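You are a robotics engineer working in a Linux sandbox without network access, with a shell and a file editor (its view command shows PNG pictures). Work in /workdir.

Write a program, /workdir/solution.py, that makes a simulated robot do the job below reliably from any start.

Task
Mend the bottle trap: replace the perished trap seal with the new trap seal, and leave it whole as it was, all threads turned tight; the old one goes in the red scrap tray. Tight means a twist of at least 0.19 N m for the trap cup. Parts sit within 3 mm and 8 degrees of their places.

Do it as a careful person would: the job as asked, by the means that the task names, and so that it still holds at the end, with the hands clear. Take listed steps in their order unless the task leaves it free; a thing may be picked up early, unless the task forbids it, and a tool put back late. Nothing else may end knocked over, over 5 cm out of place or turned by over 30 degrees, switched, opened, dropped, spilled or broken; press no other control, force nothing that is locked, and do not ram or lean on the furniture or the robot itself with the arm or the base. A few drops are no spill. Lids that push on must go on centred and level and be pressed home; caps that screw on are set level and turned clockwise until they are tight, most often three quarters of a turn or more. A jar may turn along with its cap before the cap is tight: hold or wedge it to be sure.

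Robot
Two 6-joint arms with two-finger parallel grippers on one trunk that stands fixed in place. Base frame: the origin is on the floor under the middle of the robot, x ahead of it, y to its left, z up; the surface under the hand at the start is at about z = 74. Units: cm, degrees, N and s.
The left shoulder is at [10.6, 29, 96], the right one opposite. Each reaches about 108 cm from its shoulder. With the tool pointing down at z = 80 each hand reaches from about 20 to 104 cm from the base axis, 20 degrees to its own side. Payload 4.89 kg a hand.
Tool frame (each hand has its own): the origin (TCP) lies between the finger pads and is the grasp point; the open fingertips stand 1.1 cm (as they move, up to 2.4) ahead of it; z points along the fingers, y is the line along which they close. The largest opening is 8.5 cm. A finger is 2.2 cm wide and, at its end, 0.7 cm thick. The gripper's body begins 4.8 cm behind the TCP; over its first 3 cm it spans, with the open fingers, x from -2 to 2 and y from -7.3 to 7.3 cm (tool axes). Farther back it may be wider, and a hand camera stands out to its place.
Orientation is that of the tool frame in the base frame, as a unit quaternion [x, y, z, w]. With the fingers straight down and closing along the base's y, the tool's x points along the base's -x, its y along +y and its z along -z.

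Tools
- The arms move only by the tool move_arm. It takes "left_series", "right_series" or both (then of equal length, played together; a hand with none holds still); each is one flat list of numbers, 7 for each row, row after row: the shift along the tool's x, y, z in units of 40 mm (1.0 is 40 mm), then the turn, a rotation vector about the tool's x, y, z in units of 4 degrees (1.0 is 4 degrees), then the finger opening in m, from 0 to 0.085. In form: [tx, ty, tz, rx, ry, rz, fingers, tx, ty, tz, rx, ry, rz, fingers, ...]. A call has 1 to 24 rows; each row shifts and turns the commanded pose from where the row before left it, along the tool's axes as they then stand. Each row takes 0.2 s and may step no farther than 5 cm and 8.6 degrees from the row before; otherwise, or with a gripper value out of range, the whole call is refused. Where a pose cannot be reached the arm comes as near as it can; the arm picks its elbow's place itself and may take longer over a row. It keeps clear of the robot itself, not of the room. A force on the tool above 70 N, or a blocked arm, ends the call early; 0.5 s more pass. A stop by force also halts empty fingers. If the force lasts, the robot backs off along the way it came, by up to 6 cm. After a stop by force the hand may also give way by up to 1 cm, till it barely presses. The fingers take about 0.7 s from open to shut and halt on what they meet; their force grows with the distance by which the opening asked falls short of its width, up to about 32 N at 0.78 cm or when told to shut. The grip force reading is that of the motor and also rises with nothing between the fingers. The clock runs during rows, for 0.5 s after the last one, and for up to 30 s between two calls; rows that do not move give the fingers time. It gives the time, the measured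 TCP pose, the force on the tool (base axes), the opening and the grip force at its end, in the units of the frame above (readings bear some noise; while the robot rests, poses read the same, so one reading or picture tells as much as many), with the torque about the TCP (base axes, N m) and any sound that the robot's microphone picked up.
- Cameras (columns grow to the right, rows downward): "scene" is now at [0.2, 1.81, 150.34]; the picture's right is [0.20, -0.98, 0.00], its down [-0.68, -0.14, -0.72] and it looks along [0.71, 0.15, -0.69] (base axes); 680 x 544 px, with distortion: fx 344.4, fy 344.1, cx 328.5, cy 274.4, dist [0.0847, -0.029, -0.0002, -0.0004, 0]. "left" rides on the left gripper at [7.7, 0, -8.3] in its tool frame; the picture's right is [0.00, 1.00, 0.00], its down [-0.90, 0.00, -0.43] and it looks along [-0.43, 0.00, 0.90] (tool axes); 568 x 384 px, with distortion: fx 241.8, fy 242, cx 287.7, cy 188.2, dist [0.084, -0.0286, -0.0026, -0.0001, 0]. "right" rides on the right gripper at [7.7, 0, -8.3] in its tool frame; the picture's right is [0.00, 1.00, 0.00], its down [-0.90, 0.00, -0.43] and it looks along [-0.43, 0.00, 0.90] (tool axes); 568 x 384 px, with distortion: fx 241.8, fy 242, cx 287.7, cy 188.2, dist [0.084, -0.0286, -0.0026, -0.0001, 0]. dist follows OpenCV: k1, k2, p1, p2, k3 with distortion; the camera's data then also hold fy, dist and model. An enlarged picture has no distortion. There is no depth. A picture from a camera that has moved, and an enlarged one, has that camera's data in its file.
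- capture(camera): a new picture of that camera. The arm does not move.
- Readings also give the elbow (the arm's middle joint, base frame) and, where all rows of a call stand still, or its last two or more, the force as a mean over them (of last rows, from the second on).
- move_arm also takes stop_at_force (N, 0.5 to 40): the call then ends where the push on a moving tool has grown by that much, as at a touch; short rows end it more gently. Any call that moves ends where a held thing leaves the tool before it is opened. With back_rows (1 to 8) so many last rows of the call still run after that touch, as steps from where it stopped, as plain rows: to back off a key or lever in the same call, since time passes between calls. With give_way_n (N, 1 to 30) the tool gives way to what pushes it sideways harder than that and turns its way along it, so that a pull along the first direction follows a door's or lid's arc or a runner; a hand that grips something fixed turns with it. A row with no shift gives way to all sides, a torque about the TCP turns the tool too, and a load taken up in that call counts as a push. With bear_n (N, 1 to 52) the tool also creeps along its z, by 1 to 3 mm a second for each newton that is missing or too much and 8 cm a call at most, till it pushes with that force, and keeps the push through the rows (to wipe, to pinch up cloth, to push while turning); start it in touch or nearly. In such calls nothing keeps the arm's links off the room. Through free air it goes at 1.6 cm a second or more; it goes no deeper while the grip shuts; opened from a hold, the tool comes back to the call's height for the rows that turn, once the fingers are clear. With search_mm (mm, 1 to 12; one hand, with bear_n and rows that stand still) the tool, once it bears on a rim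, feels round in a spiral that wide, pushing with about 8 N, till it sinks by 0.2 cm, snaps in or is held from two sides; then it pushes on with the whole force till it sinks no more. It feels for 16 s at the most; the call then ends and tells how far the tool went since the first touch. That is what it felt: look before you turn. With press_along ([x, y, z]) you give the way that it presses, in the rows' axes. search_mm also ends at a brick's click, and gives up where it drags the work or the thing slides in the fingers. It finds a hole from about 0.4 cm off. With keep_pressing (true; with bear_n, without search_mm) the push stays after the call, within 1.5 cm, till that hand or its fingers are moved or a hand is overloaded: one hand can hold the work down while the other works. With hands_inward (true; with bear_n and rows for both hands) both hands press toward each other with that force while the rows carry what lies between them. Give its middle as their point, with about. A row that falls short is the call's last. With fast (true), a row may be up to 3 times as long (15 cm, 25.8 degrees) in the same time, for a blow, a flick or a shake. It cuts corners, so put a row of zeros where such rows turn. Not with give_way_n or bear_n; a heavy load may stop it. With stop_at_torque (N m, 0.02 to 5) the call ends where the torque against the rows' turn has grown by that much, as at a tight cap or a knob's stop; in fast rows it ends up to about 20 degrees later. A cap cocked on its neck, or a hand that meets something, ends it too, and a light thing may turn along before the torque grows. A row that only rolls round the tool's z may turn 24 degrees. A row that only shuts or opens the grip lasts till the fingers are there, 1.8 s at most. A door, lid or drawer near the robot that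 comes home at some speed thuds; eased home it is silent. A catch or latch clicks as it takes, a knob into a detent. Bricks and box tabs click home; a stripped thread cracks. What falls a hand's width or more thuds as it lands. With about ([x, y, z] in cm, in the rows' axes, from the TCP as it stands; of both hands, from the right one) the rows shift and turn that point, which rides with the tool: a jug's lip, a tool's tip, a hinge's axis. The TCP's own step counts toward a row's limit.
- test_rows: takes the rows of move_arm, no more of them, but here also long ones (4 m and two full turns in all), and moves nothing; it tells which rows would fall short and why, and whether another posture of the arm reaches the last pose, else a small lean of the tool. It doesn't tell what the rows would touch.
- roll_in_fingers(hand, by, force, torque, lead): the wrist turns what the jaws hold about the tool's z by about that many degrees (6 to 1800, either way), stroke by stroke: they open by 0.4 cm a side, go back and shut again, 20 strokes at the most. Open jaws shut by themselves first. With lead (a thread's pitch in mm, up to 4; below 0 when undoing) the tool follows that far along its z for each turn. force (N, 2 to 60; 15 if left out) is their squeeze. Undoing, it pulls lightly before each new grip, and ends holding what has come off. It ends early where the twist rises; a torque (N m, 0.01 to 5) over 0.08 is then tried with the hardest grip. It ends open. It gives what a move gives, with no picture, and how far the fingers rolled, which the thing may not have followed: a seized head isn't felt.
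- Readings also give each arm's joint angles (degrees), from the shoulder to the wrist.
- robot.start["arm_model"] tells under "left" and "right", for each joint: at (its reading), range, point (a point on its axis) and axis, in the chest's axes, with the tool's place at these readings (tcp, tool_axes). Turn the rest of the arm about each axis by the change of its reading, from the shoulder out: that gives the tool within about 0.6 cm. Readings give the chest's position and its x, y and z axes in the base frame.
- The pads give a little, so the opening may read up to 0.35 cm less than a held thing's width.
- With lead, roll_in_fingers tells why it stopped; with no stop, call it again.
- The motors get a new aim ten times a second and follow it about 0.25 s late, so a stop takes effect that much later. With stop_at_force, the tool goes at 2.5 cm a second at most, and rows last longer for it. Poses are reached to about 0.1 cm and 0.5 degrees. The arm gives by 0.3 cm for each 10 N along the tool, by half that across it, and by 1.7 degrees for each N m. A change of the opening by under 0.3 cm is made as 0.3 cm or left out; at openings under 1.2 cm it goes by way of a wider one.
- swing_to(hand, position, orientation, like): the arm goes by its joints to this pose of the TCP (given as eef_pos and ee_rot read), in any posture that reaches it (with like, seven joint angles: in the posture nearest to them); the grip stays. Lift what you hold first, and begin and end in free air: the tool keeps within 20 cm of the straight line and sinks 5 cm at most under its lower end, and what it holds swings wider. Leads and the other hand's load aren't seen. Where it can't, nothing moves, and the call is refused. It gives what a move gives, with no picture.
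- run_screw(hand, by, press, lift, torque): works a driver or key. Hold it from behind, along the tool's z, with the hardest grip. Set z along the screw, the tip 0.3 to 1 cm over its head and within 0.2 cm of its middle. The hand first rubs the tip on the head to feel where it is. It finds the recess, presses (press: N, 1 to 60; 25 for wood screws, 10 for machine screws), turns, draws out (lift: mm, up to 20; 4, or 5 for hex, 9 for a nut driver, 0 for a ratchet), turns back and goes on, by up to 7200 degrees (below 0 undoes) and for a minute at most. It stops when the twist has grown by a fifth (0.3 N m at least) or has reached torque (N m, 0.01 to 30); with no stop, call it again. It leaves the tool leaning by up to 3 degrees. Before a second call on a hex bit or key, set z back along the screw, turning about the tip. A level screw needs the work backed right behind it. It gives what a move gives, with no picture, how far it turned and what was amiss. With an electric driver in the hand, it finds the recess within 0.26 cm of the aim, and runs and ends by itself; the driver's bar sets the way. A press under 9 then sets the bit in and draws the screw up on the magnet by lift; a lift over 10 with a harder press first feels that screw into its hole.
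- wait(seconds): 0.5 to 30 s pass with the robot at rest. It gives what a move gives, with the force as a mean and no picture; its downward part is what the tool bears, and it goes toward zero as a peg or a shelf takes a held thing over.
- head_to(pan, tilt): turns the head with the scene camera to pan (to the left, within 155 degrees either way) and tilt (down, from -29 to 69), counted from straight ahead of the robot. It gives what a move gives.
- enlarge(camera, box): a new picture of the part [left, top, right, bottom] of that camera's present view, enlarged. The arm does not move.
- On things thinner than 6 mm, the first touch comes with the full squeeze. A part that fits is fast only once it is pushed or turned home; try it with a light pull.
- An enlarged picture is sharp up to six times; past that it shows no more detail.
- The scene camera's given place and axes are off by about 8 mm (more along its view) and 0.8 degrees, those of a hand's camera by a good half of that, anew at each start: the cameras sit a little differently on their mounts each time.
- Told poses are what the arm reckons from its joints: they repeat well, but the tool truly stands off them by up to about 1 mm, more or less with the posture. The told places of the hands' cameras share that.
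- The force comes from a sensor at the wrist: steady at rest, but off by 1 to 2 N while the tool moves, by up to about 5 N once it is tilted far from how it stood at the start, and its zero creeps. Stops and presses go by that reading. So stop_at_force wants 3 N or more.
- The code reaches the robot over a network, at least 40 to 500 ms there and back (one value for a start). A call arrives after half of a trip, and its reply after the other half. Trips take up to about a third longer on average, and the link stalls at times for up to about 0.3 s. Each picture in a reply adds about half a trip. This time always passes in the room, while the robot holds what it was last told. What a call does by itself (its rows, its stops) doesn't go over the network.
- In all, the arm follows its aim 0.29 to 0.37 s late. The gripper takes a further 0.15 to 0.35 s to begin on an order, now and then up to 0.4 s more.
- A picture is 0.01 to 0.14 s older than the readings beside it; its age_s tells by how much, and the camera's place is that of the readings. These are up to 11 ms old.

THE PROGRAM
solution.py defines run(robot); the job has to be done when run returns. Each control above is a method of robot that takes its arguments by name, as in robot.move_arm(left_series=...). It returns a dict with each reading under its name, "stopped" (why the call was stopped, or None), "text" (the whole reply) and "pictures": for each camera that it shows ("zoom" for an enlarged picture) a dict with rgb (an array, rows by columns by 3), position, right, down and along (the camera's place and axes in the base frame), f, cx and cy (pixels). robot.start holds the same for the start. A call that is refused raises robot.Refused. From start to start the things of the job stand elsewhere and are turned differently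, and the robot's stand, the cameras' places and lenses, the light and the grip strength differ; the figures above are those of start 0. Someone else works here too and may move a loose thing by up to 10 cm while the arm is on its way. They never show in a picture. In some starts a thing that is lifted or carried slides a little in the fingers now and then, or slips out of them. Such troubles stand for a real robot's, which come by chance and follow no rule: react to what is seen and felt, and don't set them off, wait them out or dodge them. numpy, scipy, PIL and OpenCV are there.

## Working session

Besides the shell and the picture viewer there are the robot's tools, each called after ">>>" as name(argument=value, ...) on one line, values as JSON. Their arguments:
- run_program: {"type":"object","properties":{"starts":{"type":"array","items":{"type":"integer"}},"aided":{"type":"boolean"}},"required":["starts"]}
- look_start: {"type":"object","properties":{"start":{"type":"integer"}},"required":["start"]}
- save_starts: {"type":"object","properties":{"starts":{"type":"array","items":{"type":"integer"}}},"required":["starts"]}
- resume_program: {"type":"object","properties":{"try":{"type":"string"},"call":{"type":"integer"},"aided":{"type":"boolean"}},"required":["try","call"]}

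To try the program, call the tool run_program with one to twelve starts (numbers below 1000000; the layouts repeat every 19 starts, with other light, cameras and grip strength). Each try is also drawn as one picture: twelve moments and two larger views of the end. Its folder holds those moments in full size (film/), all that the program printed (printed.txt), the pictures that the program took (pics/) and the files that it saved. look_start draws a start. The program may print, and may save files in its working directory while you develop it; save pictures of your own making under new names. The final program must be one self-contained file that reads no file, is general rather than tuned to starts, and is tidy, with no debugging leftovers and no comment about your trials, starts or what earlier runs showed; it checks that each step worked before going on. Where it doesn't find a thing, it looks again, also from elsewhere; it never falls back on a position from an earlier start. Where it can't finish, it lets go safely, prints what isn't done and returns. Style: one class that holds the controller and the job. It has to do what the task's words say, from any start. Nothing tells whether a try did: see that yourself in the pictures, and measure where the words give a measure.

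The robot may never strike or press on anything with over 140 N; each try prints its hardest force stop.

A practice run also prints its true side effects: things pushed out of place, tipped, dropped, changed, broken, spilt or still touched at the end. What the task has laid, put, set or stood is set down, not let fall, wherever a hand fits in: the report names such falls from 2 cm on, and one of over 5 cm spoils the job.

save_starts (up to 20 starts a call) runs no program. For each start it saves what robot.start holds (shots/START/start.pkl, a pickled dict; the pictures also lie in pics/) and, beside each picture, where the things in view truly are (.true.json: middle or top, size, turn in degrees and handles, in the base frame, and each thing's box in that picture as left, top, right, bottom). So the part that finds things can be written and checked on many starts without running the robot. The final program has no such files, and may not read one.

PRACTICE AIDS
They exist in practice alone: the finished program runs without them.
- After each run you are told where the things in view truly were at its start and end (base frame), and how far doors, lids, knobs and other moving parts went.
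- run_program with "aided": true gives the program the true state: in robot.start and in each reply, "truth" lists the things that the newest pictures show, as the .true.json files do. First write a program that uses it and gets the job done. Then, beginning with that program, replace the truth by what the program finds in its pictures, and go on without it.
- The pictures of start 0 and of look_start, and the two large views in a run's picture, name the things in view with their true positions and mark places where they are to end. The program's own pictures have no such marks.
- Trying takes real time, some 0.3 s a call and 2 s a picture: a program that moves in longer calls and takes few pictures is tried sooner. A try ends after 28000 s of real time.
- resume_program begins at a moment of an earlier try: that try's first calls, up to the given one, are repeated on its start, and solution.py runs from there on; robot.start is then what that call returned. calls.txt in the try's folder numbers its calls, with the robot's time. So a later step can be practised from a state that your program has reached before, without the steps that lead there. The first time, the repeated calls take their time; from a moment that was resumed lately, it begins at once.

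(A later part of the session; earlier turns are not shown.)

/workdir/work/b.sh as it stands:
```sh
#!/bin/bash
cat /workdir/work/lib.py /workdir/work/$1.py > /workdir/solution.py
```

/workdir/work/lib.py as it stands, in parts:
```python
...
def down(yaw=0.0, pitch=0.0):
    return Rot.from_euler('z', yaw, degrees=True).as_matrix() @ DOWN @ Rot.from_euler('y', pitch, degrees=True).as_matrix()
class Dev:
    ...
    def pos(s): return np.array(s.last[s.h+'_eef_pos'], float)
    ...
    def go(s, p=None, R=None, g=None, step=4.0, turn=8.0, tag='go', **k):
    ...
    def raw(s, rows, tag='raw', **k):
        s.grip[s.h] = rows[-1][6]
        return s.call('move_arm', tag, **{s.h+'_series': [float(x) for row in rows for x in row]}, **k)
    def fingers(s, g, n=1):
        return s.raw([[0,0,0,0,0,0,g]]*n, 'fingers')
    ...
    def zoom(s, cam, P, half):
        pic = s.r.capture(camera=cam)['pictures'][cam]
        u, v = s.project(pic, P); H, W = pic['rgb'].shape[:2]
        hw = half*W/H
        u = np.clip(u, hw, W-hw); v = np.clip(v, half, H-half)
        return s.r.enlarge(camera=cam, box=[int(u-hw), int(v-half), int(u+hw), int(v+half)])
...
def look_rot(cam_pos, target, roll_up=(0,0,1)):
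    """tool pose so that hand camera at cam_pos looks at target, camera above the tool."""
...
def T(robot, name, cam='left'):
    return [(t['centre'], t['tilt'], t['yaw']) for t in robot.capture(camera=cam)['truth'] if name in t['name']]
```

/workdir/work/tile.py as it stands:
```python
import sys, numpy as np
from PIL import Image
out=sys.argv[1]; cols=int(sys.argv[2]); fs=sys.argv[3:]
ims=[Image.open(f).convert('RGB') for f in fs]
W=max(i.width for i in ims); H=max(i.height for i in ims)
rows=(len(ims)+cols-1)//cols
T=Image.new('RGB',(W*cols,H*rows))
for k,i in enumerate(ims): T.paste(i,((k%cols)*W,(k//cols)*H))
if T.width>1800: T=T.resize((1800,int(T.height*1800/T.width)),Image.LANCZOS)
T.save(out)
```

>>> run_program(starts=[2,13], aided=true)

```text
start 2: the program ran to its end; ended at 349 s after 245 calls; force stops 0; side effects: hk seal new is still touched; picture: runs/015_start2/film.png
truly, at the start (base frame, cm): new trap seal middle [55.0, -7.4, 74.4], turned -87.0 degrees; trap cup middle [63.5, 10.0, 84.7], turned -90.0 degrees; red scrap tray top [66.5, -17.0, 74.4], turned -90.0 degrees; scrap tray middle [66.5, -17.0, 75.2], turned -90.0 degrees
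truly, at the end (base frame, cm): new trap seal middle [46.7, -8.4, 74.6], turned -75.0 degrees; trap cup middle [63.5, 10.0, 84.7], turned -90.0 degrees; red scrap tray top [66.5, -17.0, 74.4], turned -90.0 degrees; scrap tray middle [66.5, -17.0, 75.2], turned -90.0 degrees
uc
g 0.0454 (4.64, 0.5) (4.64, 1.1) (4.64, 0.7) [([55.0, -7.9, 75.6], 0, -85.0)]
go p [54.86, -7.76, 76.27] yaw -0.0 F [-0.3, -0.5, 0.2] Tz 0.0 w 4.64 0.7 stop 
g 0.0452 (4.56, 1.1) (4.56, 0.6) (4.51, 0.0) [([52.1, -7.9, 74.4], 0, -84.0)]
go p [54.9, -7.85, 76.25] yaw -0.0 F [-0.3, 0.3, 0.7] Tz -0.01 w 4.51 0.0 stop ): the force on the tool changed by as muc
g 0.0450 (4.56, 0.9) (4.56, 0.9) (4.51, 0.0) [([46.8, -8.0, 74.4], 0, -83.0)]
go p [52.12, -7.87, 76.26] yaw 0.0 F [-1.4, -0.2, 2.4] Tz 0.01 w 4.51 0.1 stop 
g 0.0448 (4.56, 0.5) (4.56, 1.3) (4.51, 0.2) [([46.6, -7.7, 74.4], 0, -83.0)]
go p [46.84, -7.99, 77.02] yaw -0.0 F [0.0, 0.5, 0.2] Tz -0.02 w 4.51 0.3 stop ): the force on the tool changed by as muc
g 0.0468 (4.72, 0.1) (4.72, 0.1) (4.72, 0.1) [([46.6, -7.8, 74.4], 0, -83.0)]
go p [46.62, -7.72, 76.26] yaw -0.0 F [-0.1, 0.5, 0.2] Tz -0.01 w 4.72 0.1 stop 
g 0.0466 (4.72, 0.0) (4.72, 0.0) (4.72, 0.1) [([46.6, -7.9, 74.4], 0, -82.0)]
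go p [46.61, -7.77, 76.22] yaw 0.0 F [-0.2, 0.3, -0.2] Tz 0.0 w 4.72 0.1 stop 
g 0.0464 (4.72, 0.1) (4.72, 0.2) (4.72, 0.1) [([46.6, -7.8, 74.4], 0, -82.0)]
go p [46.61, -7.82, 76.26] yaw 0.0 F [-0.6, 0.1, -0.1] Tz 0.01 w 4.72 0.0 stop 
g 0.0462 (4.64, 1.7) (4.64, 0.5) (4.64, 1.1) [([46.6, -8.0, 75.2], 0, -82.0)]
go p [46.52, -7.88, 76.23] yaw -0.1 F [-0.3, -0.3, 1.2] Tz 0.0 w 4.64 1.0 stop 
g 0.0460 (4.64, 0.0) (4.64, 0.1) (4.64, 0.1) [([46.6, -7.9, 74.4], 0, -80.0)]
go p [46.65, -7.84, 76.28] yaw 0.3 F [-0.6, 0.1, 0.0] Tz 0.01 w 4.64 0.1 stop 
g 0.0458 (4.64, 0.5) (4.64, 0.1) (4.64, 0.0) [([46.6, -7.9, 74.4], 0, -78.0)]
go p [46.53, -7.88, 76.23] yaw 0.5 F [-0.2, -0.2, 0.4] Tz 0.02 w 4.61 0.0 stop 
g 0.0456 (4.56, 0.8) (4.56, 1.3) (4.56, 1.3) [([46.7, -8.1, 75.4], 1, -77.0)]
go p [46.65, -7.94, 76.35] yaw -0.0 F [-0.6, 0.1, 0.5] Tz -0.02 w 4.56 0.4 stop 
g 0.0454 (4.56, 0.2) (4.56, 0.1) (4.56, 0.7) [([46.7, -8.1, 75.6], 1, -76.0)]
go p [46.65, -8.15, 76.29] yaw -0.0 F [-0.1, 0.3, -0.1] Tz 0.0 w 4.56 0.1 stop 
g 0.0452 (4.56, 0.1) (4.56, 0.1) (4.56, 0.1) [([46.6, -8.3, 74.4], 0, -75.0)]
go p [46.61, -8.25, 76.26] yaw -0.0 F [-0.2, -0.1, -0.1] Tz 0.0 w 4.56 0.1 stop 
g 0.0450 (4.56, 0.7) (4.56, 0.1) (4.56, 0.1) [([46.6, -8.4, 74.4], 0, -75.0)]
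go p [46.57, -8.29, 76.24] yaw -0.0 F [-1.0, -0.9, 3.5] Tz -0.01 w 4.56 0.4 stop 
g 0.0448 (4.51, 1.7) (4.51, 0.9) (4.51, 2.1) [([46.7, -8.4, 75.2], 0, -75.0)]
go p [46.64, -8.37, 76.57] yaw 0.0 F [0.2, 0.2, -0.2] Tz 0.0 w 4.51 1.4 stop ): the force on the tool changed by as muc

start 13: the program ran to its end; ended at 370 s after 245 calls; force stops 0; side effects: hk seal new is still touched; picture: runs/015_start13/film.png
truly, at the start (base frame, cm): new trap seal middle [63.3, -6.3, 74.4], turned 149.0 degrees; trap cup middle [73.5, 5.0, 84.7], turned -90.0 degrees; red scrap tray top [76.5, -22.0, 74.4], turned -90.0 degrees
truly, at the end (base frame, cm): new trap seal middle [46.3, -5.3, 74.4], turned 145.0 degrees; trap cup middle [73.5, 5.0, 84.7], turned -90.0 degrees; red scrap tray top [76.5, -22.0, 74.4], turned -90.0 degrees; scrap tray middle [76.5, -22.0, 75.2], turned -90.0 degrees
0.9) (4.6, 1.0) (4.56, 0.6) [([58.4, -5.8, 75.3], 1, 149.0)]
go p [58.43, -5.78, 76.3] yaw -0.0 F [0.6, -0.9, 1.2] Tz 0.03 w 4.6 1.4 stop 
g 0.0452 (4.6, 1.1) (4.6, 1.2) (4.6, 0.7) [([58.4, -5.7, 75.6], 0, 149.0)]
go p [58.43, -5.7, 76.28] yaw 0.0 F [0.1, 0.2, 1.1] Tz 0.02 w 4.64 1.2 stop 
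g 0.0450 (4.56, 1.1) (4.56, 1.1) (4.52, 0.1) [([58.4, -5.7, 74.4], 0, 149.0)]
go p [58.41, -5.73, 76.78] yaw -0.0 F [0.1, -1.0, 1.2] Tz 0.01 w 4.52 0.5 stop ): the force on the tool changed by as muc
g 0.0448 (4.56, 0.8) (4.52, 0.5) (4.52, 0.1) [([58.4, -5.7, 74.4], 0, 149.0)]
go p [58.42, -5.71, 76.73] yaw -0.0 F [0.8, -0.5, 1.0] Tz 0.01 w 4.52 0.7 stop ): the force on the tool changed by as muc
g 0.0468 (4.71, 0.0) (4.71, 0.1) (4.71, 0.0) [([58.4, -5.7, 74.4], 0, 149.0)]
go p [58.41, -5.73, 76.28] yaw 0.0 F [0.3, -0.9, 0.4] Tz 0.02 w 4.71 0.1 stop 
g 0.0466 (4.67, 1.0) (4.67, 0.8) (4.64, 0.1) [([55.1, -5.6, 74.4], 0, 149.0)]
go p [58.42, -5.75, 76.24] yaw 0.0 F [0.6, -0.9, 0.1] Tz 0.02 w 4.64 0.1 stop 
g 0.0464 (4.67, 0.6) (4.67, 0.7) (4.67, 0.6) [([55.1, -5.6, 75.5], 0, 149.0)]
go p [55.09, -5.6, 76.32] yaw 0.0 F [0.3, -1.0, 1.5] Tz 0.02 w 4.67 0.4 stop 
g 0.0462 (4.67, 0.8) (4.67, 0.7) (4.67, 0.7) [([55.0, -5.6, 75.6], 1, 149.0)]
go p [55.14, -5.55, 76.22] yaw -0.1 F [0.8, -1.2, 0.4] Tz 0.02 w 4.67 0.4 stop 
g 0.0460 (4.6, 0.7) (4.6, 1.2) (4.6, 1.1) [([55.0, -5.5, 75.5], 0, 149.0)]
go p [55.07, -5.51, 76.3] yaw -0.1 F [0.3, -1.1, 0.9] Tz 0.02 w 4.6 1.5 stop 
g 0.0458 (4.64, 0.4) (4.64, 0.7) (4.64, 0.5) [([55.1, -5.4, 75.2], 1, 148.0)]
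go p [55.14, -5.47, 76.32] yaw 0.1 F [-0.2, -0.9, 1.0] Tz 0.03 w 4.64 0.6 stop 
g 0.0456 (4.56, 0.6) (4.56, 0.9) (4.56, 1.1) [([55.0, -5.4, 75.2], 0, 147.0)]
go p [55.11, -5.47, 76.26] yaw 0.2 F [0.1, -0.5, 1.7] Tz 0.02 w 4.56 0.8 stop 
g 0.0454 (4.6, 0.6) (4.6, 0.9) (4.56, 0.1) [([49.9, -5.4, 74.4], 0, 148.0)]
go p [55.07, -5.41, 76.23] yaw -0.3 F [-0.1, -1.0, 0.4] Tz 0.01 w 4.56 0.1 stop 
g 0.0452 (4.6, 1.1) (4.6, 0.8) (4.56, 0.1) [([46.4, -5.4, 74.4], 0, 147.0)]
go p [49.92, -5.36, 76.27] yaw -0.3 F [-0.2, -0.7, 0.1] Tz 0.02 w 4.56 0.2 stop 
g 0.0450 (4.37, 1.0) (4.33, 0.0) (4.64, 0.1) [([46.4, -5.3, 74.4], 0, 146.0)]
go p [46.33, -5.39, 76.58] yaw 0.2 F [0.4, -1.0, 0.7] Tz -0.01 w 4.33 1.8 stop ): the force on the tool changed by as muc
g 0.0448 (4.52, 1.1) (4.48, 0.1) (4.48, 0.2) [([46.3, -5.2, 74.4], 0, 145.0)]
go p [46.3, -5.27, 76.76] yaw 0.1 F [-0.3, -1.3, 1.3] Tz 0.01 w 4.48 0.4 stop ): the force on the tool changed by as muc
```

```bash
cd /workdir; grep -h '^g 0' runs/015_start2/printed.txt; echo; grep -h '^g 0' runs/016_start13/printed.txt
```

```text
g 0.0468 (4.72, 0.0) (4.72, 0.0) (4.72, 0.1) [([55.0, -7.5, 74.4], 0, -87.0)]
g 0.0466 (4.67, 1.0) (4.67, 0.8) (4.67, 1.0) [([55.0, -7.6, 75.3], 0, -87.0)]
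g 0.0464 (4.67, 0.3) (4.67, 0.2) (4.67, 0.7) [([55.0, -7.6, 75.7], 0, -87.0)]
g 0.0462 (4.67, 0.3) (4.67, 0.5) (4.67, 0.2) [([55.1, -7.6, 75.6], 0, -87.0)]
g 0.0460 (4.64, 1.1) (4.64, 1.2) (4.64, 1.0) [([55.0, -7.6, 75.3], 0, -87.0)]
g 0.0458 (4.67, 1.3) (4.67, 1.4) (4.67, 0.7) [([54.9, -7.7, 75.7], 0, -86.0)]
g 0.0456 (4.61, 1.1) (4.61, 0.8) (4.61, 1.3) [([54.9, -7.8, 75.2], 1, -86.0)]
g 0.0454 (4.64, 0.5) (4.64, 1.1) (4.64, 0.7) [([55.0, -7.9, 75.6], 0, -85.0)]
g 0.0452 (4.56, 1.1) (4.56, 0.6) (4.51, 0.0) [([52.1, -7.9, 74.4], 0, -84.0)]
g 0.0450 (4.56, 0.9) (4.56, 0.9) (4.51, 0.0) [([46.8, -8.0, 74.4], 0, -83.0)]
g 0.0448 (4.56, 0.5) (4.56, 1.3) (4.51, 0.2) [([46.6, -7.7, 74.4], 0, -83.0)]
g 0.0468 (4.72, 0.1) (4.72, 0.1) (4.72, 0.1) [([46.6, -7.8, 74.4], 0, -83.0)]
g 0.0466 (4.72, 0.0) (4.72, 0.0) (4.72, 0.1) [([46.6, -7.9, 74.4], 0, -82.0)]
g 0.0464 (4.72, 0.1) (4.72, 0.2) (4.72, 0.1) [([46.6, -7.8, 74.4], 0, -82.0)]
g 0.0462 (4.64, 1.7) (4.64, 0.5) (4.64, 1.1) [([46.6, -8.0, 75.2], 0, -82.0)]
g 0.0460 (4.64, 0.0) (4.64, 0.1) (4.64, 0.1) [([46.6, -7.9, 74.4], 0, -80.0)]
g 0.0458 (4.64, 0.5) (4.64, 0.1) (4.64, 0.0) [([46.6, -7.9, 74.4], 0, -78.0)]
g 0.0456 (4.56, 0.8) (4.56, 1.3) (4.56, 1.3) [([46.7, -8.1, 75.4], 1, -77.0)]
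g 0.0454 (4.56, 0.2) (4.56, 0.1) (4.56, 0.7) [([46.7, -8.1, 75.6], 1, -76.0)]
g 0.0452 (4.56, 0.1) (4.56, 0.1) (4.56, 0.1) [([46.6, -8.3, 74.4], 0, -75.0)]
g 0.0450 (4.56, 0.7) (4.56, 0.1) (4.56, 0.1) [([46.6, -8.4, 74.4], 0, -75.0)]
g 0.0448 (4.51, 1.7) (4.51, 0.9) (4.51, 2.1) [([46.7, -8.4, 75.2], 0, -75.0)]

grep: runs/016_start13/printed.txt: No such file or directory
```

```bash
cd /workdir; ls runs work; cat work/lib.py | head -80; tail -3 runs/008_start1/calls.txt
```

```text
runs:
002_start0
003_start1
004_start1
005_start1
006_start1
007_start1
008_start1
009_start1
010_start1
011_start1
012_start1
013_start1
014_start2
015_start13
015_start2

work:
b.sh
e1.py
e2.py
e3.py
e4.py
e5.py
e6.py
e7.py
e8.py
lib.py
ov0.png
ov1.png
ov2.png
ov3.png
overview.py
t.png
tile.py
import numpy as np, cv2, pickle
from scipy.spatial.transform import Rotation as Rot
DOWN = np.diag([-1.0, 1.0, -1.0])
def down(yaw=0.0, pitch=0.0):
    return Rot.from_euler('z', yaw, degrees=True).as_matrix() @ DOWN @ Rot.from_euler('y', pitch, degrees=True).as_matrix()
class Dev:
    def __init__(s, robot, hand='left'):
        s.r = robot; s.quiet = False; s.h = hand; s.last = robot.start
        s.grip = {h: min(0.085, robot.start[h+'_width']/100) for h in ('left','right')}
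    def pos(s): return np.array(s.last[s.h+'_eef_pos'], float)
    def rot(s): return Rot.from_quat(s.last[s.h+'_ee_rot']).as_matrix()
    def show(s, tag=''):
        l = s.last; h = s.h
        R = s.rot(); yaw = np.degrees(np.arctan2(-R[1,0], -R[0,0]))
        if not s.quiet or l['stopped']: print(tag, 'p', l[h+'_eef_pos'], 'yaw %.1f' % yaw, 'F', l[h+'_force'], 'Tz', l[h+'_torque'][2], 'w', l[h+'_width'], l[h+'_finger_force'], 'stop', (l['stopped'] or '')[28:70])
        extra = [x[:200] for x in l['text'].split('\n') if not x.startswith(('t:','left_','right_','chest','head pan','left joints','right joints','stopped','stops so'))]
        if extra: print('     ', extra)
    def call(s, name, tag='', **k):
        r = getattr(s.r, name)(**k)
        if s.h+'_eef_pos' in r:
            s.last = r; s.show(tag or name)
            if r['stopped'] and ('limit' in r['stopped'] or 'blocked' in r['stopped']): raise RuntimeError(r['stopped'])
        return r
    def rows(s, p, R, g, step=4.0, turn=8.0):
        p0, R0 = s.pos(), s.rot()
        rv = Rot.from_matrix(R0.T @ R).as_rotvec()
        n = max(1, int(np.ceil(max(np.linalg.norm(p-p0)/step, np.degrees(np.linalg.norm(rv))/turn))))
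        out = []
        for i in range(n):
            Ri = R0 @ Rot.from_rotvec(rv*i/n).as_matrix()
            out.append(list(Ri.T @ (p-p0)/n/4) + list(np.degrees(rv)/n/4) + [g])
        return out
    def go(s, p=None, R=None, g=None, step=4.0, turn=8.0, tag='go', **k):
        p = s.pos() if p is None else np.array(p, float)
        R = s.rot() if R is None else R
        if g is not None: s.grip[s.h] = g
        rows = s.rows(p, R, s.grip[s.h], step, turn)
        for i in range(0, len(rows), 24):
            r = s.call('move_arm', tag, **{s.h+'_series': [float(x) for row in rows[i:i+24] for x in row]}, **k)
            if r['stopped']: break
        return r
    def raw(s, rows, tag='raw', **k):
        s.grip[s.h] = rows[-1][6]
        return s.call('move_arm', tag, **{s.h+'_series': [float(x) for row in rows for x in row]}, **k)
    def fingers(s, g, n=1):
        return s.raw([[0,0,0,0,0,0,g]]*n, 'fingers')
    def project(s, pic, P):
        d = np.array(P, float) - pic['position']
        z = d @ pic['along']; x, y = d @ pic['right']/z, d @ pic['down']/z
        k = pic.get('dist')
        if k is not None:
            r2 = x*x+y*y; m = 1+k[0]*r2+k[1]*r2*r2
            x, y = x*m+2*k[2]*x*y+k[3]*(r2+2*x*x), y*m+k[2]*(r2+2*y*y)+2*k[3]*x*y
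        return np.array([pic['cx']+pic['f']*x, pic['cy']+pic.get('fy',pic['f'])*y])
    def zoom(s, cam, P, half):
        pic = s.r.capture(camera=cam)['pictures'][cam]
        u, v = s.project(pic, P); H, W = pic['rgb'].shape[:2]
        hw = half*W/H
        u = np.clip(u, hw, W-hw); v = np.clip(v, half, H-half)
        return s.r.enlarge(camera=cam, box=[int(u-hw), int(v-half), int(u+hw), int(v+half)])
    def truth(s, r=None):
        for t in (r or s.last).get('truth', []):
            if not any(k in t['name'] for k in ('tray','leaflet')): print('   truth', t['name'], t['centre'], t['size'], t['yaw'], t['tilt'], t['foot_top_z'])
def look_rot(cam_pos, target, roll_up=(0,0,1)):
    """tool pose so that hand camera at cam_pos looks at target, camera above the tool."""
    a = np.array(target,float)-cam_pos; a/=np.linalg.norm(a)
    up = np.array(roll_up,float); dn = -(up - a*(up@a)); dn/=np.linalg.norm(dn)
    rt = np.cross(dn, a)
    Cb = np.column_stack([rt, dn, a]); Ct = np.array([[0,-0.902,-0.431],[1,0,0],[0,-0.431,0.902]])
    R = Rot.from_matrix(Cb @ Ct.T).as_matrix()
    return np.array(cam_pos)-R@np.array([7.7,0,-8.3]), R

def T(robot, name, cam='left'):
    return [(t['centre'], t['tilt'], t['yaw']) for t in robot.capture(camera=cam)['truth'] if name in t['name']]
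129 242.9 s enlarge
130 243.2 s capture
131 243.5 s enlarge
```

```bash
cd /workdir; cat > work/e9.py <<'EOF'
def run(robot):
    d = Dev(robot); d.quiet = True
    C = np.array([58.5, 5.0])
    d.go([*C, 86.5], down(0), g=0.05, step=1); d.fingers(0.02); print('tube', d.last['left_width'], d.pos()); d.fingers(0.05)
    d.go([*C, 90], down(0)); d.go([*C, 90], down(0), g=0.022); d.fingers(0.022)
    d.go([*C, 87], down(0), step=0.2, stop_at_force=3)
    d.go([*C, 91], down(0), g=0.022)
    for g, step in [(0.03, 4.0), (0.03, 2.5), (0.036, 4.0), (0.036, 2.5), (0.04, 4.0), (0.04, 2.0), (0.0, 4.0), (0.03, 1.5)]:
        d.fingers(0.06)
        d.go([*C, 85.1], down(0), step=1, stop_at_force=5)
        d.fingers(g); r0 = d.last
        n = int(np.ceil(7/step))
        try:
            r = d.raw([[0,0,-step/4,0,0,0,g]]*n)
        except RuntimeError as ex:
            print('EXC', ex); r = d.last
        print('g', g, 'step', step, 'grip', r0['left_finger_force'], '->', r['left_width'], r['left_finger_force'], d.pos(), T(robot, 'perished'))
        if r['left_finger_force'] > 1:
            d.go([*C, 88.5], down(0), step=1, stop_at_force=4)
        d.fingers(0.06); d.fingers(0.06, 5)
        s = T(robot, 'perished'); print('   dropped', s)
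        if abs(s[0][0][2]-83.2) > 0.2: break
EOF
work/b.sh e9
```

```text
(no output)
```

>>> resume_program(try="008_start1", call=131, aided=true)

```text
start 1: the program ran to its end; ended at 294 s after 34 calls; force stops 0; side effects: hk seal old was dropped, not set down; picture: runs/016_start1/film.png
truly, at the start (base frame, cm): new trap seal middle [54.4, -6.5, 74.4], turned 73.0 degrees; trap cup middle [58.5, 5.0, 84.7], turned -90.0 degrees; red scrap tray top [61.5, -22.0, 74.4], turned -90.0 degrees; scrap tray middle [61.5, -22.0, 75.2], turned -90.0 degrees; leaflet middle [80.7, -2.7, 87.3], turned -92.0 degrees
truly, at the end (base frame, cm): new trap seal middle [54.4, -6.5, 74.4], turned 73.0 degrees; hair sieve middle [58.0, 22.1, 75.9], turned -90.0 degrees; trap cup middle [48.0, 22.0, 77.3], turned 127.0 degrees; perished trap seal middle [59.3, 16.2, 74.4], turned -78.0 degrees; red scrap tray top [61.5, -22.0, 74.4], turned -90.0 degrees; scrap tray middle [61.5, -22.0, 75.2], turned -90.0 degrees; leaflet middle [80.7, -2.7, 87.3], turned -92.0 degrees
tube 3.19 [58.52  5.02 86.53]
go p [58.49, 5.02, 88.23] yaw -0.1 F [0.5, 0.2, 0.7] Tz 0.01 w 2.16 0.1 stop ): the force on the tool changed by as muc
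g 0.03 step 4.0 grip 35.3 -> 3.12 4.1 [58.47  5.03 93.14] [([58.4, 5.0, 90.8], 2, -90.0)]
   dropped [([58.4, 5.1, 83.2], 0, -90.0)]
g 0.03 step 2.5 grip 35.1 -> 3.17 4.3 [58.52  4.96 92.65] [([58.5, 5.0, 90.3], 3, -91.0)]
   dropped [([58.5, 5.1, 83.2], 0, -89.0)]
raw p [58.43, 5.05, 93.1] yaw 0.5 F [0.6, 0.5, 0.5] Tz 0.0 w 3.29 0.2 stop : the held thing left the tool; the comman
g 0.036 step 4.0 grip 32.7 -> 3.29 0.2 [58.43  5.05 93.1 ] [([59.5, 10.2, 83.6], 160, 68.0)]
      ['heard: thud']
   dropped [([59.3, 16.2, 74.4], 0, -78.0)]
```

```bash
cd /workdir; cat > work/e9.py <<'EOF'
def run(robot):
    d = Dev(robot); d.quiet = True
    C = np.array([58.5, 5.0])
    for g, step, n in [(0.046, 2.2, 2), (0.0455, 2.2, 2), (0.045, 2.2, 2), (0.044, 2.2, 2), (0.046, 1.1, 4), (0.0455, 1.1, 4), (0.045, 1.1, 4), (0.044, 1.1, 4)]*2:
        d.fingers(0.06)
        d.go([*C, 85.05], down(0), step=1, stop_at_force=5)
        d.fingers(g); r0 = d.last
        try:
            r = d.raw([[0,0,-step/4,0,0,0,g]]*n + [[0,0,0,0,0,0,g]] + [[0,0,0,0,0,0,0.02]])
        except RuntimeError as ex:
            print('EXC', ex); r = d.last
        print('g', g, 'step', step, 'grip', r0['left_width'], r0['left_finger_force'], '->', r['left_width'], r['left_finger_force'], d.pos(), T(robot, 'perished'))
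        if r['left_finger_force'] > 1:
            d.go([*C, 88.9], down(0), step=1, stop_at_force=4)
        d.fingers(0.06); d.fingers(0.06, 5)
        s = T(robot, 'perished'); print('   dropped', s)
        if abs(s[0][0][2]-83.2) > 0.2: break
EOF
work/b.sh e9
```

```text
(no output)
```

>>> resume_program(try="008_start1", call=131, aided=true)

```text
start 1: the program ran to its end; ended at 256 s after 8 calls; force stops 0; side effects: none; picture: runs/017_start1/film.png
truly, at the start (base frame, cm): new trap seal middle [54.4, -6.5, 74.4], turned 73.0 degrees; trap cup middle [58.5, 5.0, 84.7], turned -90.0 degrees; red scrap tray top [61.5, -22.0, 74.4], turned -90.0 degrees; scrap tray middle [61.5, -22.0, 75.2], turned -90.0 degrees; leaflet middle [80.7, -2.7, 87.3], turned -92.0 degrees
truly, at the end (base frame, cm): new trap seal middle [54.4, -6.5, 74.4], turned 73.0 degrees; hair sieve middle [58.0, 22.1, 75.9], turned -90.0 degrees; trap cup middle [48.0, 22.0, 77.3], turned 127.0 degrees; perished trap seal middle [58.3, 4.3, 85.4], turned -84.0 degrees; red scrap tray top [61.5, -22.0, 74.4], turned -90.0 degrees; scrap tray middle [61.5, -22.0, 75.2], turned -90.0 degrees; leaflet middle [80.7, -2.7, 87.3], turned -92.0 degrees
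g 0.046 step 2.2 grip 4.68 2.3 -> 2.04 0.2 [58.5   5.04 89.48] [([58.3, 4.3, 85.4], 49, -84.0)]
   dropped [([58.3, 4.3, 85.4], 49, -84.0)]
```

```bash
cd /workdir; cat > work/e9.py <<'EOF'
def run(robot):
    d = Dev(robot); d.quiet = True
    C = np.array([58.5, 5.0]); rng = np.random.default_rng(1)
    for g, step, n in [(0.02, 4.0, 2), (0.0, 4.0, 2), (0.026, 4.0, 2), (0.02, 2.5, 3), (0.0, 2.5, 3), (0.026, 2.5, 3), (0.02, 1.5, 4), (0.026, 1.5, 4), (0.02, 4.8, 2)]*2:
        d.fingers(0.06)
        o = rng.normal(0, 0.05, 2)
        d.go([*(C+o), 85.05], down(0), step=1, stop_at_force=5)
        d.fingers(g); r0 = d.last
        try:
            r = d.raw([[0,0,-step/4,0,0,0,g]]*n)
        except RuntimeError as ex:
            print('EXC', ex); r = d.last
        t = T(robot, 'perished')
        print('g', g, 'step', step, 'grip', r0['left_width'], r0['left_finger_force'], '->', r['left_width'], r['left_finger_force'], np.round(np.array(t[0][0])-d.pos(),2), t[0][1])
        if r['left_finger_force'] > 1:
            off = np.array(t[0][0])-d.pos()
            d.go(np.array([*C, 86.5])-off, down(0), step=1, stop_at_force=4)
        d.fingers(0.06); d.fingers(0.06, 5)
        s = T(robot, 'perished')
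        if abs(s[0][0][2]-83.2) > 0.2: print('   dropped', s); break
EOF
work/b.sh e9
```

```text
(no output)
```

>>> resume_program(try="008_start1", call=131, aided=true)

```text
start 1: the program ran to its end; ended at 269 s after 17 calls; force stops 0; side effects: hk seal old was dropped, not set down; picture: runs/018_start1/film.png
truly, at the start (base frame, cm): new trap seal middle [54.4, -6.5, 74.4], turned 73.0 degrees; trap cup middle [58.5, 5.0, 84.7], turned -90.0 degrees; red scrap tray top [61.5, -22.0, 74.4], turned -90.0 degrees; scrap tray middle [61.5, -22.0, 75.2], turned -90.0 degrees; leaflet middle [80.7, -2.7, 87.3], turned -92.0 degrees
truly, at the end (base frame, cm): new trap seal middle [54.4, -6.5, 74.4], turned 73.0 degrees; hair sieve middle [58.0, 22.1, 75.9], turned -90.0 degrees; trap cup middle [48.0, 22.0, 77.3], turned 127.0 degrees; perished trap seal middle [26.8, -11.9, 74.4], turned 69.0 degrees; scrap tray middle [61.5, -22.0, 75.2], turned -90.0 degrees; leaflet middle [80.7, -2.7, 87.3], turned -92.0 degrees
g 0.02 step 4.0 grip 4.68 35.0 -> 2.52 16.2 [-0.03 -0.01 -2.29] 0
raw p [58.52, 4.95, 93.09] yaw 0.3 F [0.7, -0.2, 0.6] Tz 0.0 w 2.64 0.1 stop : the held thing left the tool; the comman
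g 0.0 step 4.0 grip 4.68 34.4 -> 2.64 0.1 [-23.52  -1.65 -16.89] 58
   dropped [([26.8, -11.9, 74.4], 180, 69.0)]
```

```bash
cd /workdir; cat > work/e10.py <<'EOF'
def run(robot):
    d = Dev(robot); d.quiet = True; e = Dev(robot, 'right'); e.quiet = True
    C = np.array([63.5, 10.0])
    out = []
    for yaw, z in [(0, 105), (0, 95), (-45, 96), (-90, 96), (-45, 104), (45, 96), (90, 96), (135, 100)]:
        d.go([*C, z], down(yaw))
        out.append(robot.capture(camera='left')['pictures']['left'])
        out.append(d.zoom('left', [*C, 78], 90)['pictures']['zoom'])
    d.go([50, 15, 95], down(60)); d.go([50, 15, 95], down(0), g=0.025)
    p, R = look_rot(np.array([50,-20,100.]), [50, 15, 100])
    e.last = robot.swing_to(hand='right', position=list(p), orientation=list(Rot.from_matrix(R).as_quat()))
    for yaw in (0, 90):
        d.go([50, 15, 95], down(yaw))
        out.append(d.zoom('right', [48,15,102], 100)['pictures']['zoom'])
    p, R = look_rot(np.array([50,-14,83.]), [66, 7, 79])
    d.go([50, 30, 105], down(0))
    e.go(p+[0,0,5], R)
    out.append(d.zoom('right', [66, 7, 80], 110)['pictures']['zoom'])
    pickle.dump(out, open('geo.pkl','wb'))
EOF
work/b.sh e10
```

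```text
(no output)
```

>>> run_program(starts=[2], aided=true)

```text
start 2: the program crashed; ended at 23 s after 35 calls; force stops 0; side effects: none; picture: runs/019_start2/film.png
truly, at the start (base frame, cm): new trap seal middle [55.0, -7.4, 74.4], turned -87.0 degrees; trap cup middle [63.5, 10.0, 84.7], turned -90.0 degrees; red scrap tray top [66.5, -17.0, 74.4], turned -90.0 degrees; scrap tray middle [66.5, -17.0, 75.2], turned -90.0 degrees
truly, at the end (base frame, cm): new trap seal middle [55.0, -7.4, 74.4], turned -87.0 degrees; trap cup middle [63.5, 10.0, 84.7], turned -90.0 degrees; red scrap tray top [66.5, -17.0, 74.4], turned -90.0 degrees; scrap tray middle [66.5, -17.0, 75.2], turned -90.0 degrees; leaflet middle [87.9, 12.5, 87.3], turned -79.0 degrees
Traceback (most recent call last):
  File "solution.py", line 85, in run
    e.last = robot.swing_to(hand='right', position=list(p), orientation=list(Rot.from_matrix(R).as_quat()))
             ~~~~~~~~~~~~~~^^^^^^^^^^^^^^^^^^^^^^^^^^^^^^^^^^^^^^^^^^^^^^^^^^^^^^^^^^^^^^^^^^^^^^^^^^^^^^^^
Refused: it found no way there; nothing moved
```

```bash
cd /workdir; R=$(ls -d runs/* | tail -1); ls $R; python3 work/tile.py work/t.png 3 $(ls $R/pics/*zoom.png | sed -n '1,2p;4p;7,11p')
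```

```text
calls.txt
film
film.png
pics
printed.txt
solution.py
```

View /workdir/work/t.png

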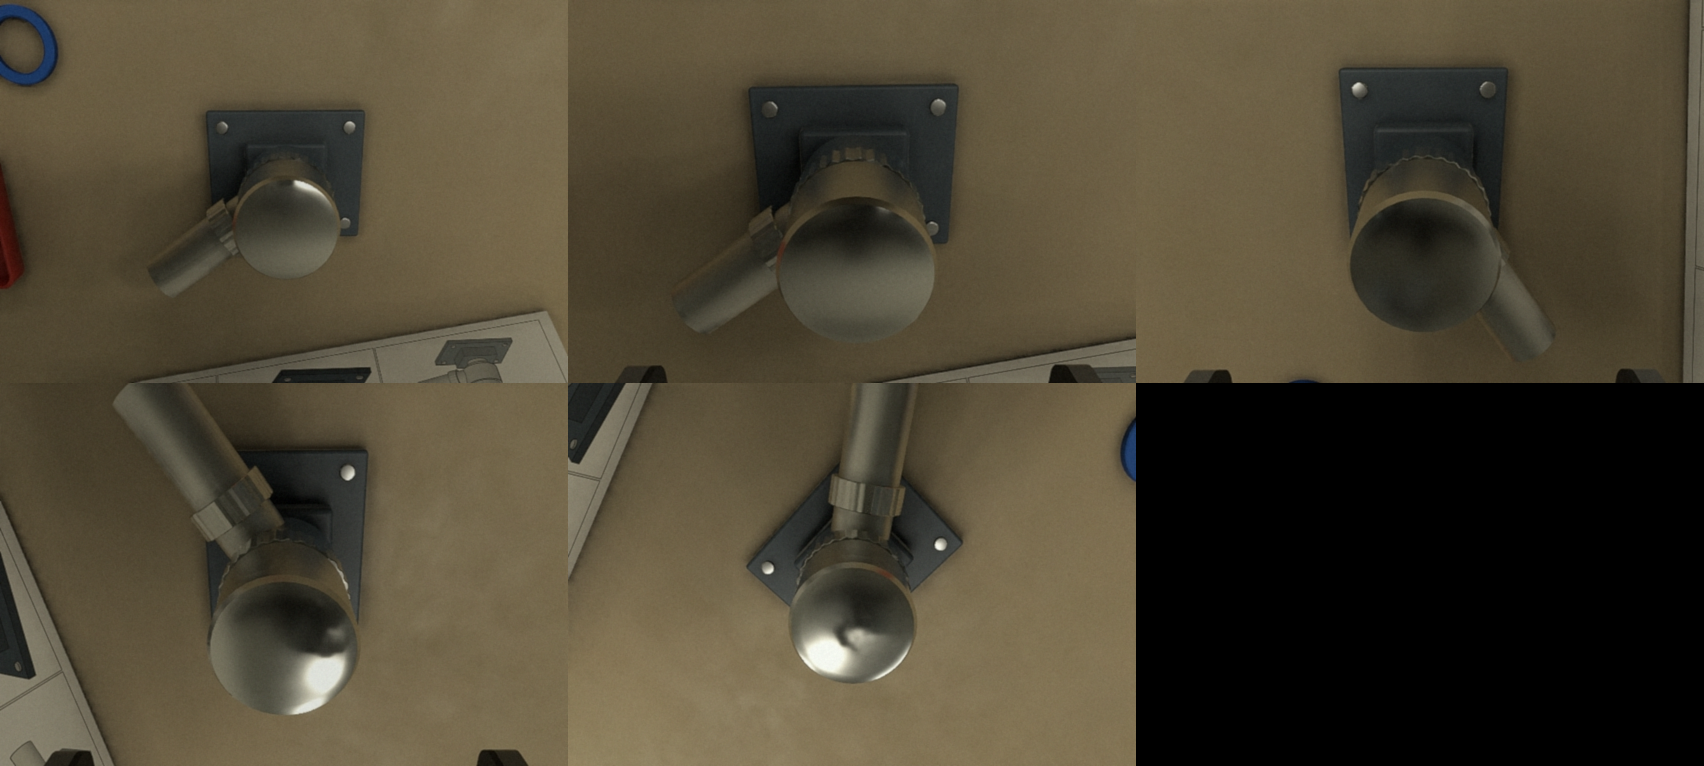

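```bash
cd /workdir; cat > work/off.py <<'EOF'
import json, glob, os, numpy as np, cv2
from PIL import Image
def load(path):
    p = json.load(open(path.replace('.png','.json')))
    p = {k:(np.array(v) if isinstance(v,list) else v) for k,v in p.items()}
    p['rgb'] = np.array(Image.open(path).convert('RGB'))
    return p
def ray(p, uv):
    x=(uv[0]-p['cx'])/p['f']; y=(uv[1]-p['cy'])/p.get('fy',p['f'])
    if 'dist' in p:
        x,y = cv2.undistortPoints(np.array([[[x,y]]]), np.eye(3), p['dist'])[0,0]
    d = p['right']*x+p['down']*y+p['along']; return d/np.linalg.norm(d)
def onz(p, uv, z):
    d = ray(p,uv); return p['position']+d*(z-p['position'][2])/d[2]
def proj(p,P):
    d=np.array(P,float)-p['position']; z=d@p['along']; x=d@p['right']/z; y=d@p['down']/z
    if 'dist' in p:
        k=p['dist']; r2=x*x+y*y; m=1+k[0]*r2+k[1]*r2*r2
        x,y=x*m+2*k[2]*x*y+k[3]*(r2+2*x*x), y*m+k[2]*(r2+2*y*y)+2*k[3]*x*y
    return np.stack([p['cx']+p['f']*x,p['cy']+p.get('fy',p['f'])*y],-1)
def top(p, c, z, half=12, s=20):
    g=(np.arange(int(2*half*s))+0.5)/s-half
    X,Y=np.meshgrid(-g,-g,indexing='ij')
    uv=proj(p,np.stack([c[0]+X,c[1]+Y,np.full_like(X,z)],-1)).astype(np.float32)
    return cv2.remap(p['rgb'],uv[...,0],uv[...,1],cv2.INTER_LINEAR)
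EOF
cat > work/g1.py <<'EOF'
import sys; sys.path.insert(0,'/workdir/work')
from off import *
fs=sorted(glob.glob('/workdir/runs/019_start2/pics/*zoom.png')); print(fs)
ims=[]
for f in fs:
    p=load(f); print(p['position'], p['f'])
    t=top(p,(63.5,10),74.8,half=10,s=20)
    for k in range(-10,11,1):
        c=(255,255,0) if k%5==0 else (0,255,255)
        cv2.line(t,(200+k*20,0),(200+k*20,8),c); cv2.line(t,(0,200+k*20),(8,200+k*20),c)
    cv2.drawMarker(t,(200,200),(255,0,0))
    cv2.rectangle(t,(200-110,200-100),(200+110,200+100),(0,255,0))
    ims.append(t)
while len(ims)%4: ims.append(ims[0]*0)
Image.fromarray(np.vstack([np.hstack(ims[i:i+4]) for i in range(0,len(ims),4)])).save('/workdir/work/t.png')
EOF
python3 work/g1.py; cat > work/e10.py <<'EOF'
def run(robot):
    d = Dev(robot); d.quiet = True; e = Dev(robot, 'right'); e.quiet = True
    d.go([60, 22, 95], down(60)); d.go([60, 22, 92], down(0), g=0.025)
    p, R = look_rot(np.array([55,-14,100.]), [60, 22, 95])
    e.last = robot.swing_to(hand='right', position=list(p), orientation=list(Rot.from_matrix(R).as_quat()))
    for yaw, g in ((0, 0.025), (90, 0.025), (90, 0.06)):
        d.go([60, 22, 92], down(yaw), g=g); d.fingers(g)
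        d.zoom('right', [58,22,99], 85)
    d.go([50, 35, 105], down(0))
    p, R = look_rot(np.array([52,-14,90.]), [66, 7, 79])
    e.go(p, R)
    d.zoom('right', [66, 7, 80], 90)
EOF
work/b.sh e10
```

```text
['/workdir/runs/019_start2/pics/004_zoom.png', '/workdir/runs/019_start2/pics/008_zoom.png', '/workdir/runs/019_start2/pics/013_zoom.png', '/workdir/runs/019_start2/pics/017_zoom.png', '/workdir/runs/019_start2/pics/021_zoom.png', '/workdir/runs/019_start2/pics/026_zoom.png', '/workdir/runs/019_start2/pics/030_zoom.png', '/workdir/runs/019_start2/pics/034_zoom.png']
[ 55.81   9.99 113.28] 527.6
[ 55.87  10.02 103.33] 524.0
[ 58.06  15.48 104.32] 524.3
[ 63.55  17.74 104.27] 524.3
[ 58.1   15.39 112.39] 527.1
[ 58.05   4.58 104.3 ] 524.3
[ 63.49   2.33 104.34] 524.3
[ 68.9    4.55 108.42] 525.9
```

View /workdir/work/t.png

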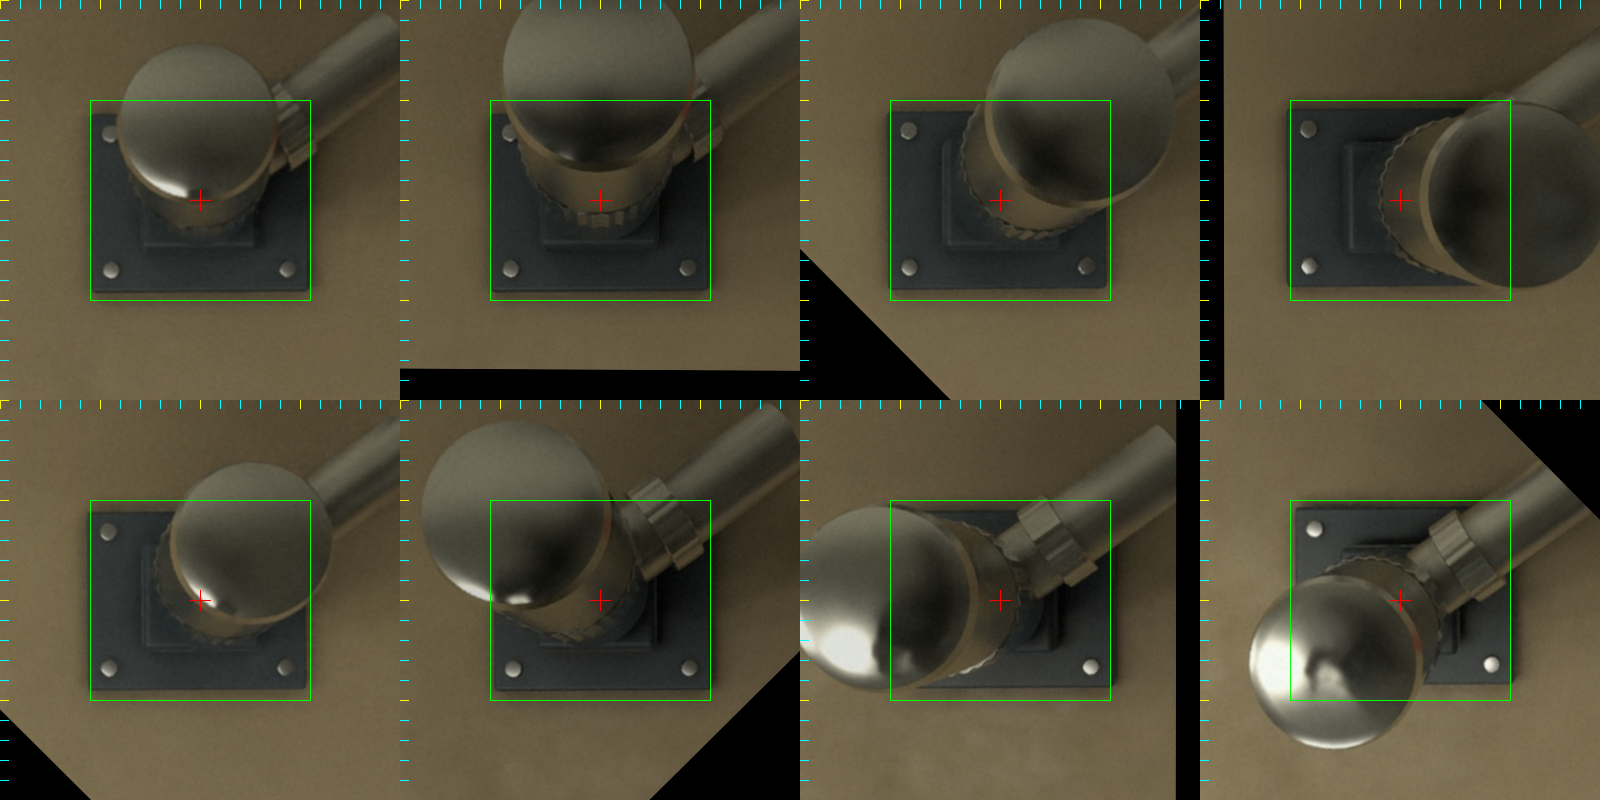

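>>> run_program(starts=[2], aided=true)

```text
start 2: the program ran to its end; ended at 21 s after 19 calls; force stops 0; side effects: none; picture: runs/020_start2/film.png
truly, at the start (base frame, cm): new trap seal middle [55.0, -7.4, 74.4], turned -87.0 degrees; trap cup middle [63.5, 10.0, 84.7], turned -90.0 degrees; red scrap tray top [66.5, -17.0, 74.4], turned -90.0 degrees; scrap tray middle [66.5, -17.0, 75.2], turned -90.0 degrees
truly, at the end (base frame, cm): new trap seal middle [55.0, -7.4, 74.4], turned -87.0 degrees; trap cup middle [63.5, 10.0, 84.7], turned -90.0 degrees; red scrap tray top [66.5, -17.0, 74.4], turned -90.0 degrees; scrap tray middle [66.5, -17.0, 75.2], turned -90.0 degrees; leaflet middle [87.9, 12.5, 87.3], turned -79.0 degrees
```

```bash
cd /workdir; cat > work/g2.py <<'EOF'
import sys; sys.path.insert(0,'/workdir/work')
from off import *
fs=sorted(glob.glob('/workdir/runs/020_start2/pics/*zoom.png')); print(fs)
ims=[]
for i,f in enumerate(fs):
    p=load(f); s=20
    g=(np.arange(600)+0.5)/s-15
    Z,X=np.meshgrid(-g,g,indexing='ij')
    if i<3: P=np.stack([60+X,np.full_like(X,22),100+Z],-1)
    else: P=np.stack([63.5+X*0.7071,10-X*0.7071,80+Z],-1)
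    uv=proj(p,P).astype(np.float32)
    t=cv2.remap(p['rgb'],uv[...,0],uv[...,1],cv2.INTER_LINEAR)
    t=(255*(t/255.)**0.6).astype(np.uint8)
    for k in range(0,31):
        c=(255,255,0) if k%5==0 else (0,255,255)
        for j in range(0,31): cv2.circle(t,(k*20,j*20),2 if k%5==0 and j%5==0 else 0,(255,255,0),-1)
    cv2.drawMarker(t,(300,300+(160 if i<3 else 0)),(255,0,0))
    ims.append(t)
Image.fromarray(np.vstack([np.hstack(ims[i:i+2]) for i in range(0,len(ims),2)])).save('/workdir/work/t.png')
EOF
python3 work/g2.py
```

```text
['/workdir/runs/020_start2/pics/008_zoom.png', '/workdir/runs/020_start2/pics/013_zoom.png', '/workdir/runs/020_start2/pics/017_zoom.png', '/workdir/runs/020_start2/pics/022_zoom.png']
```

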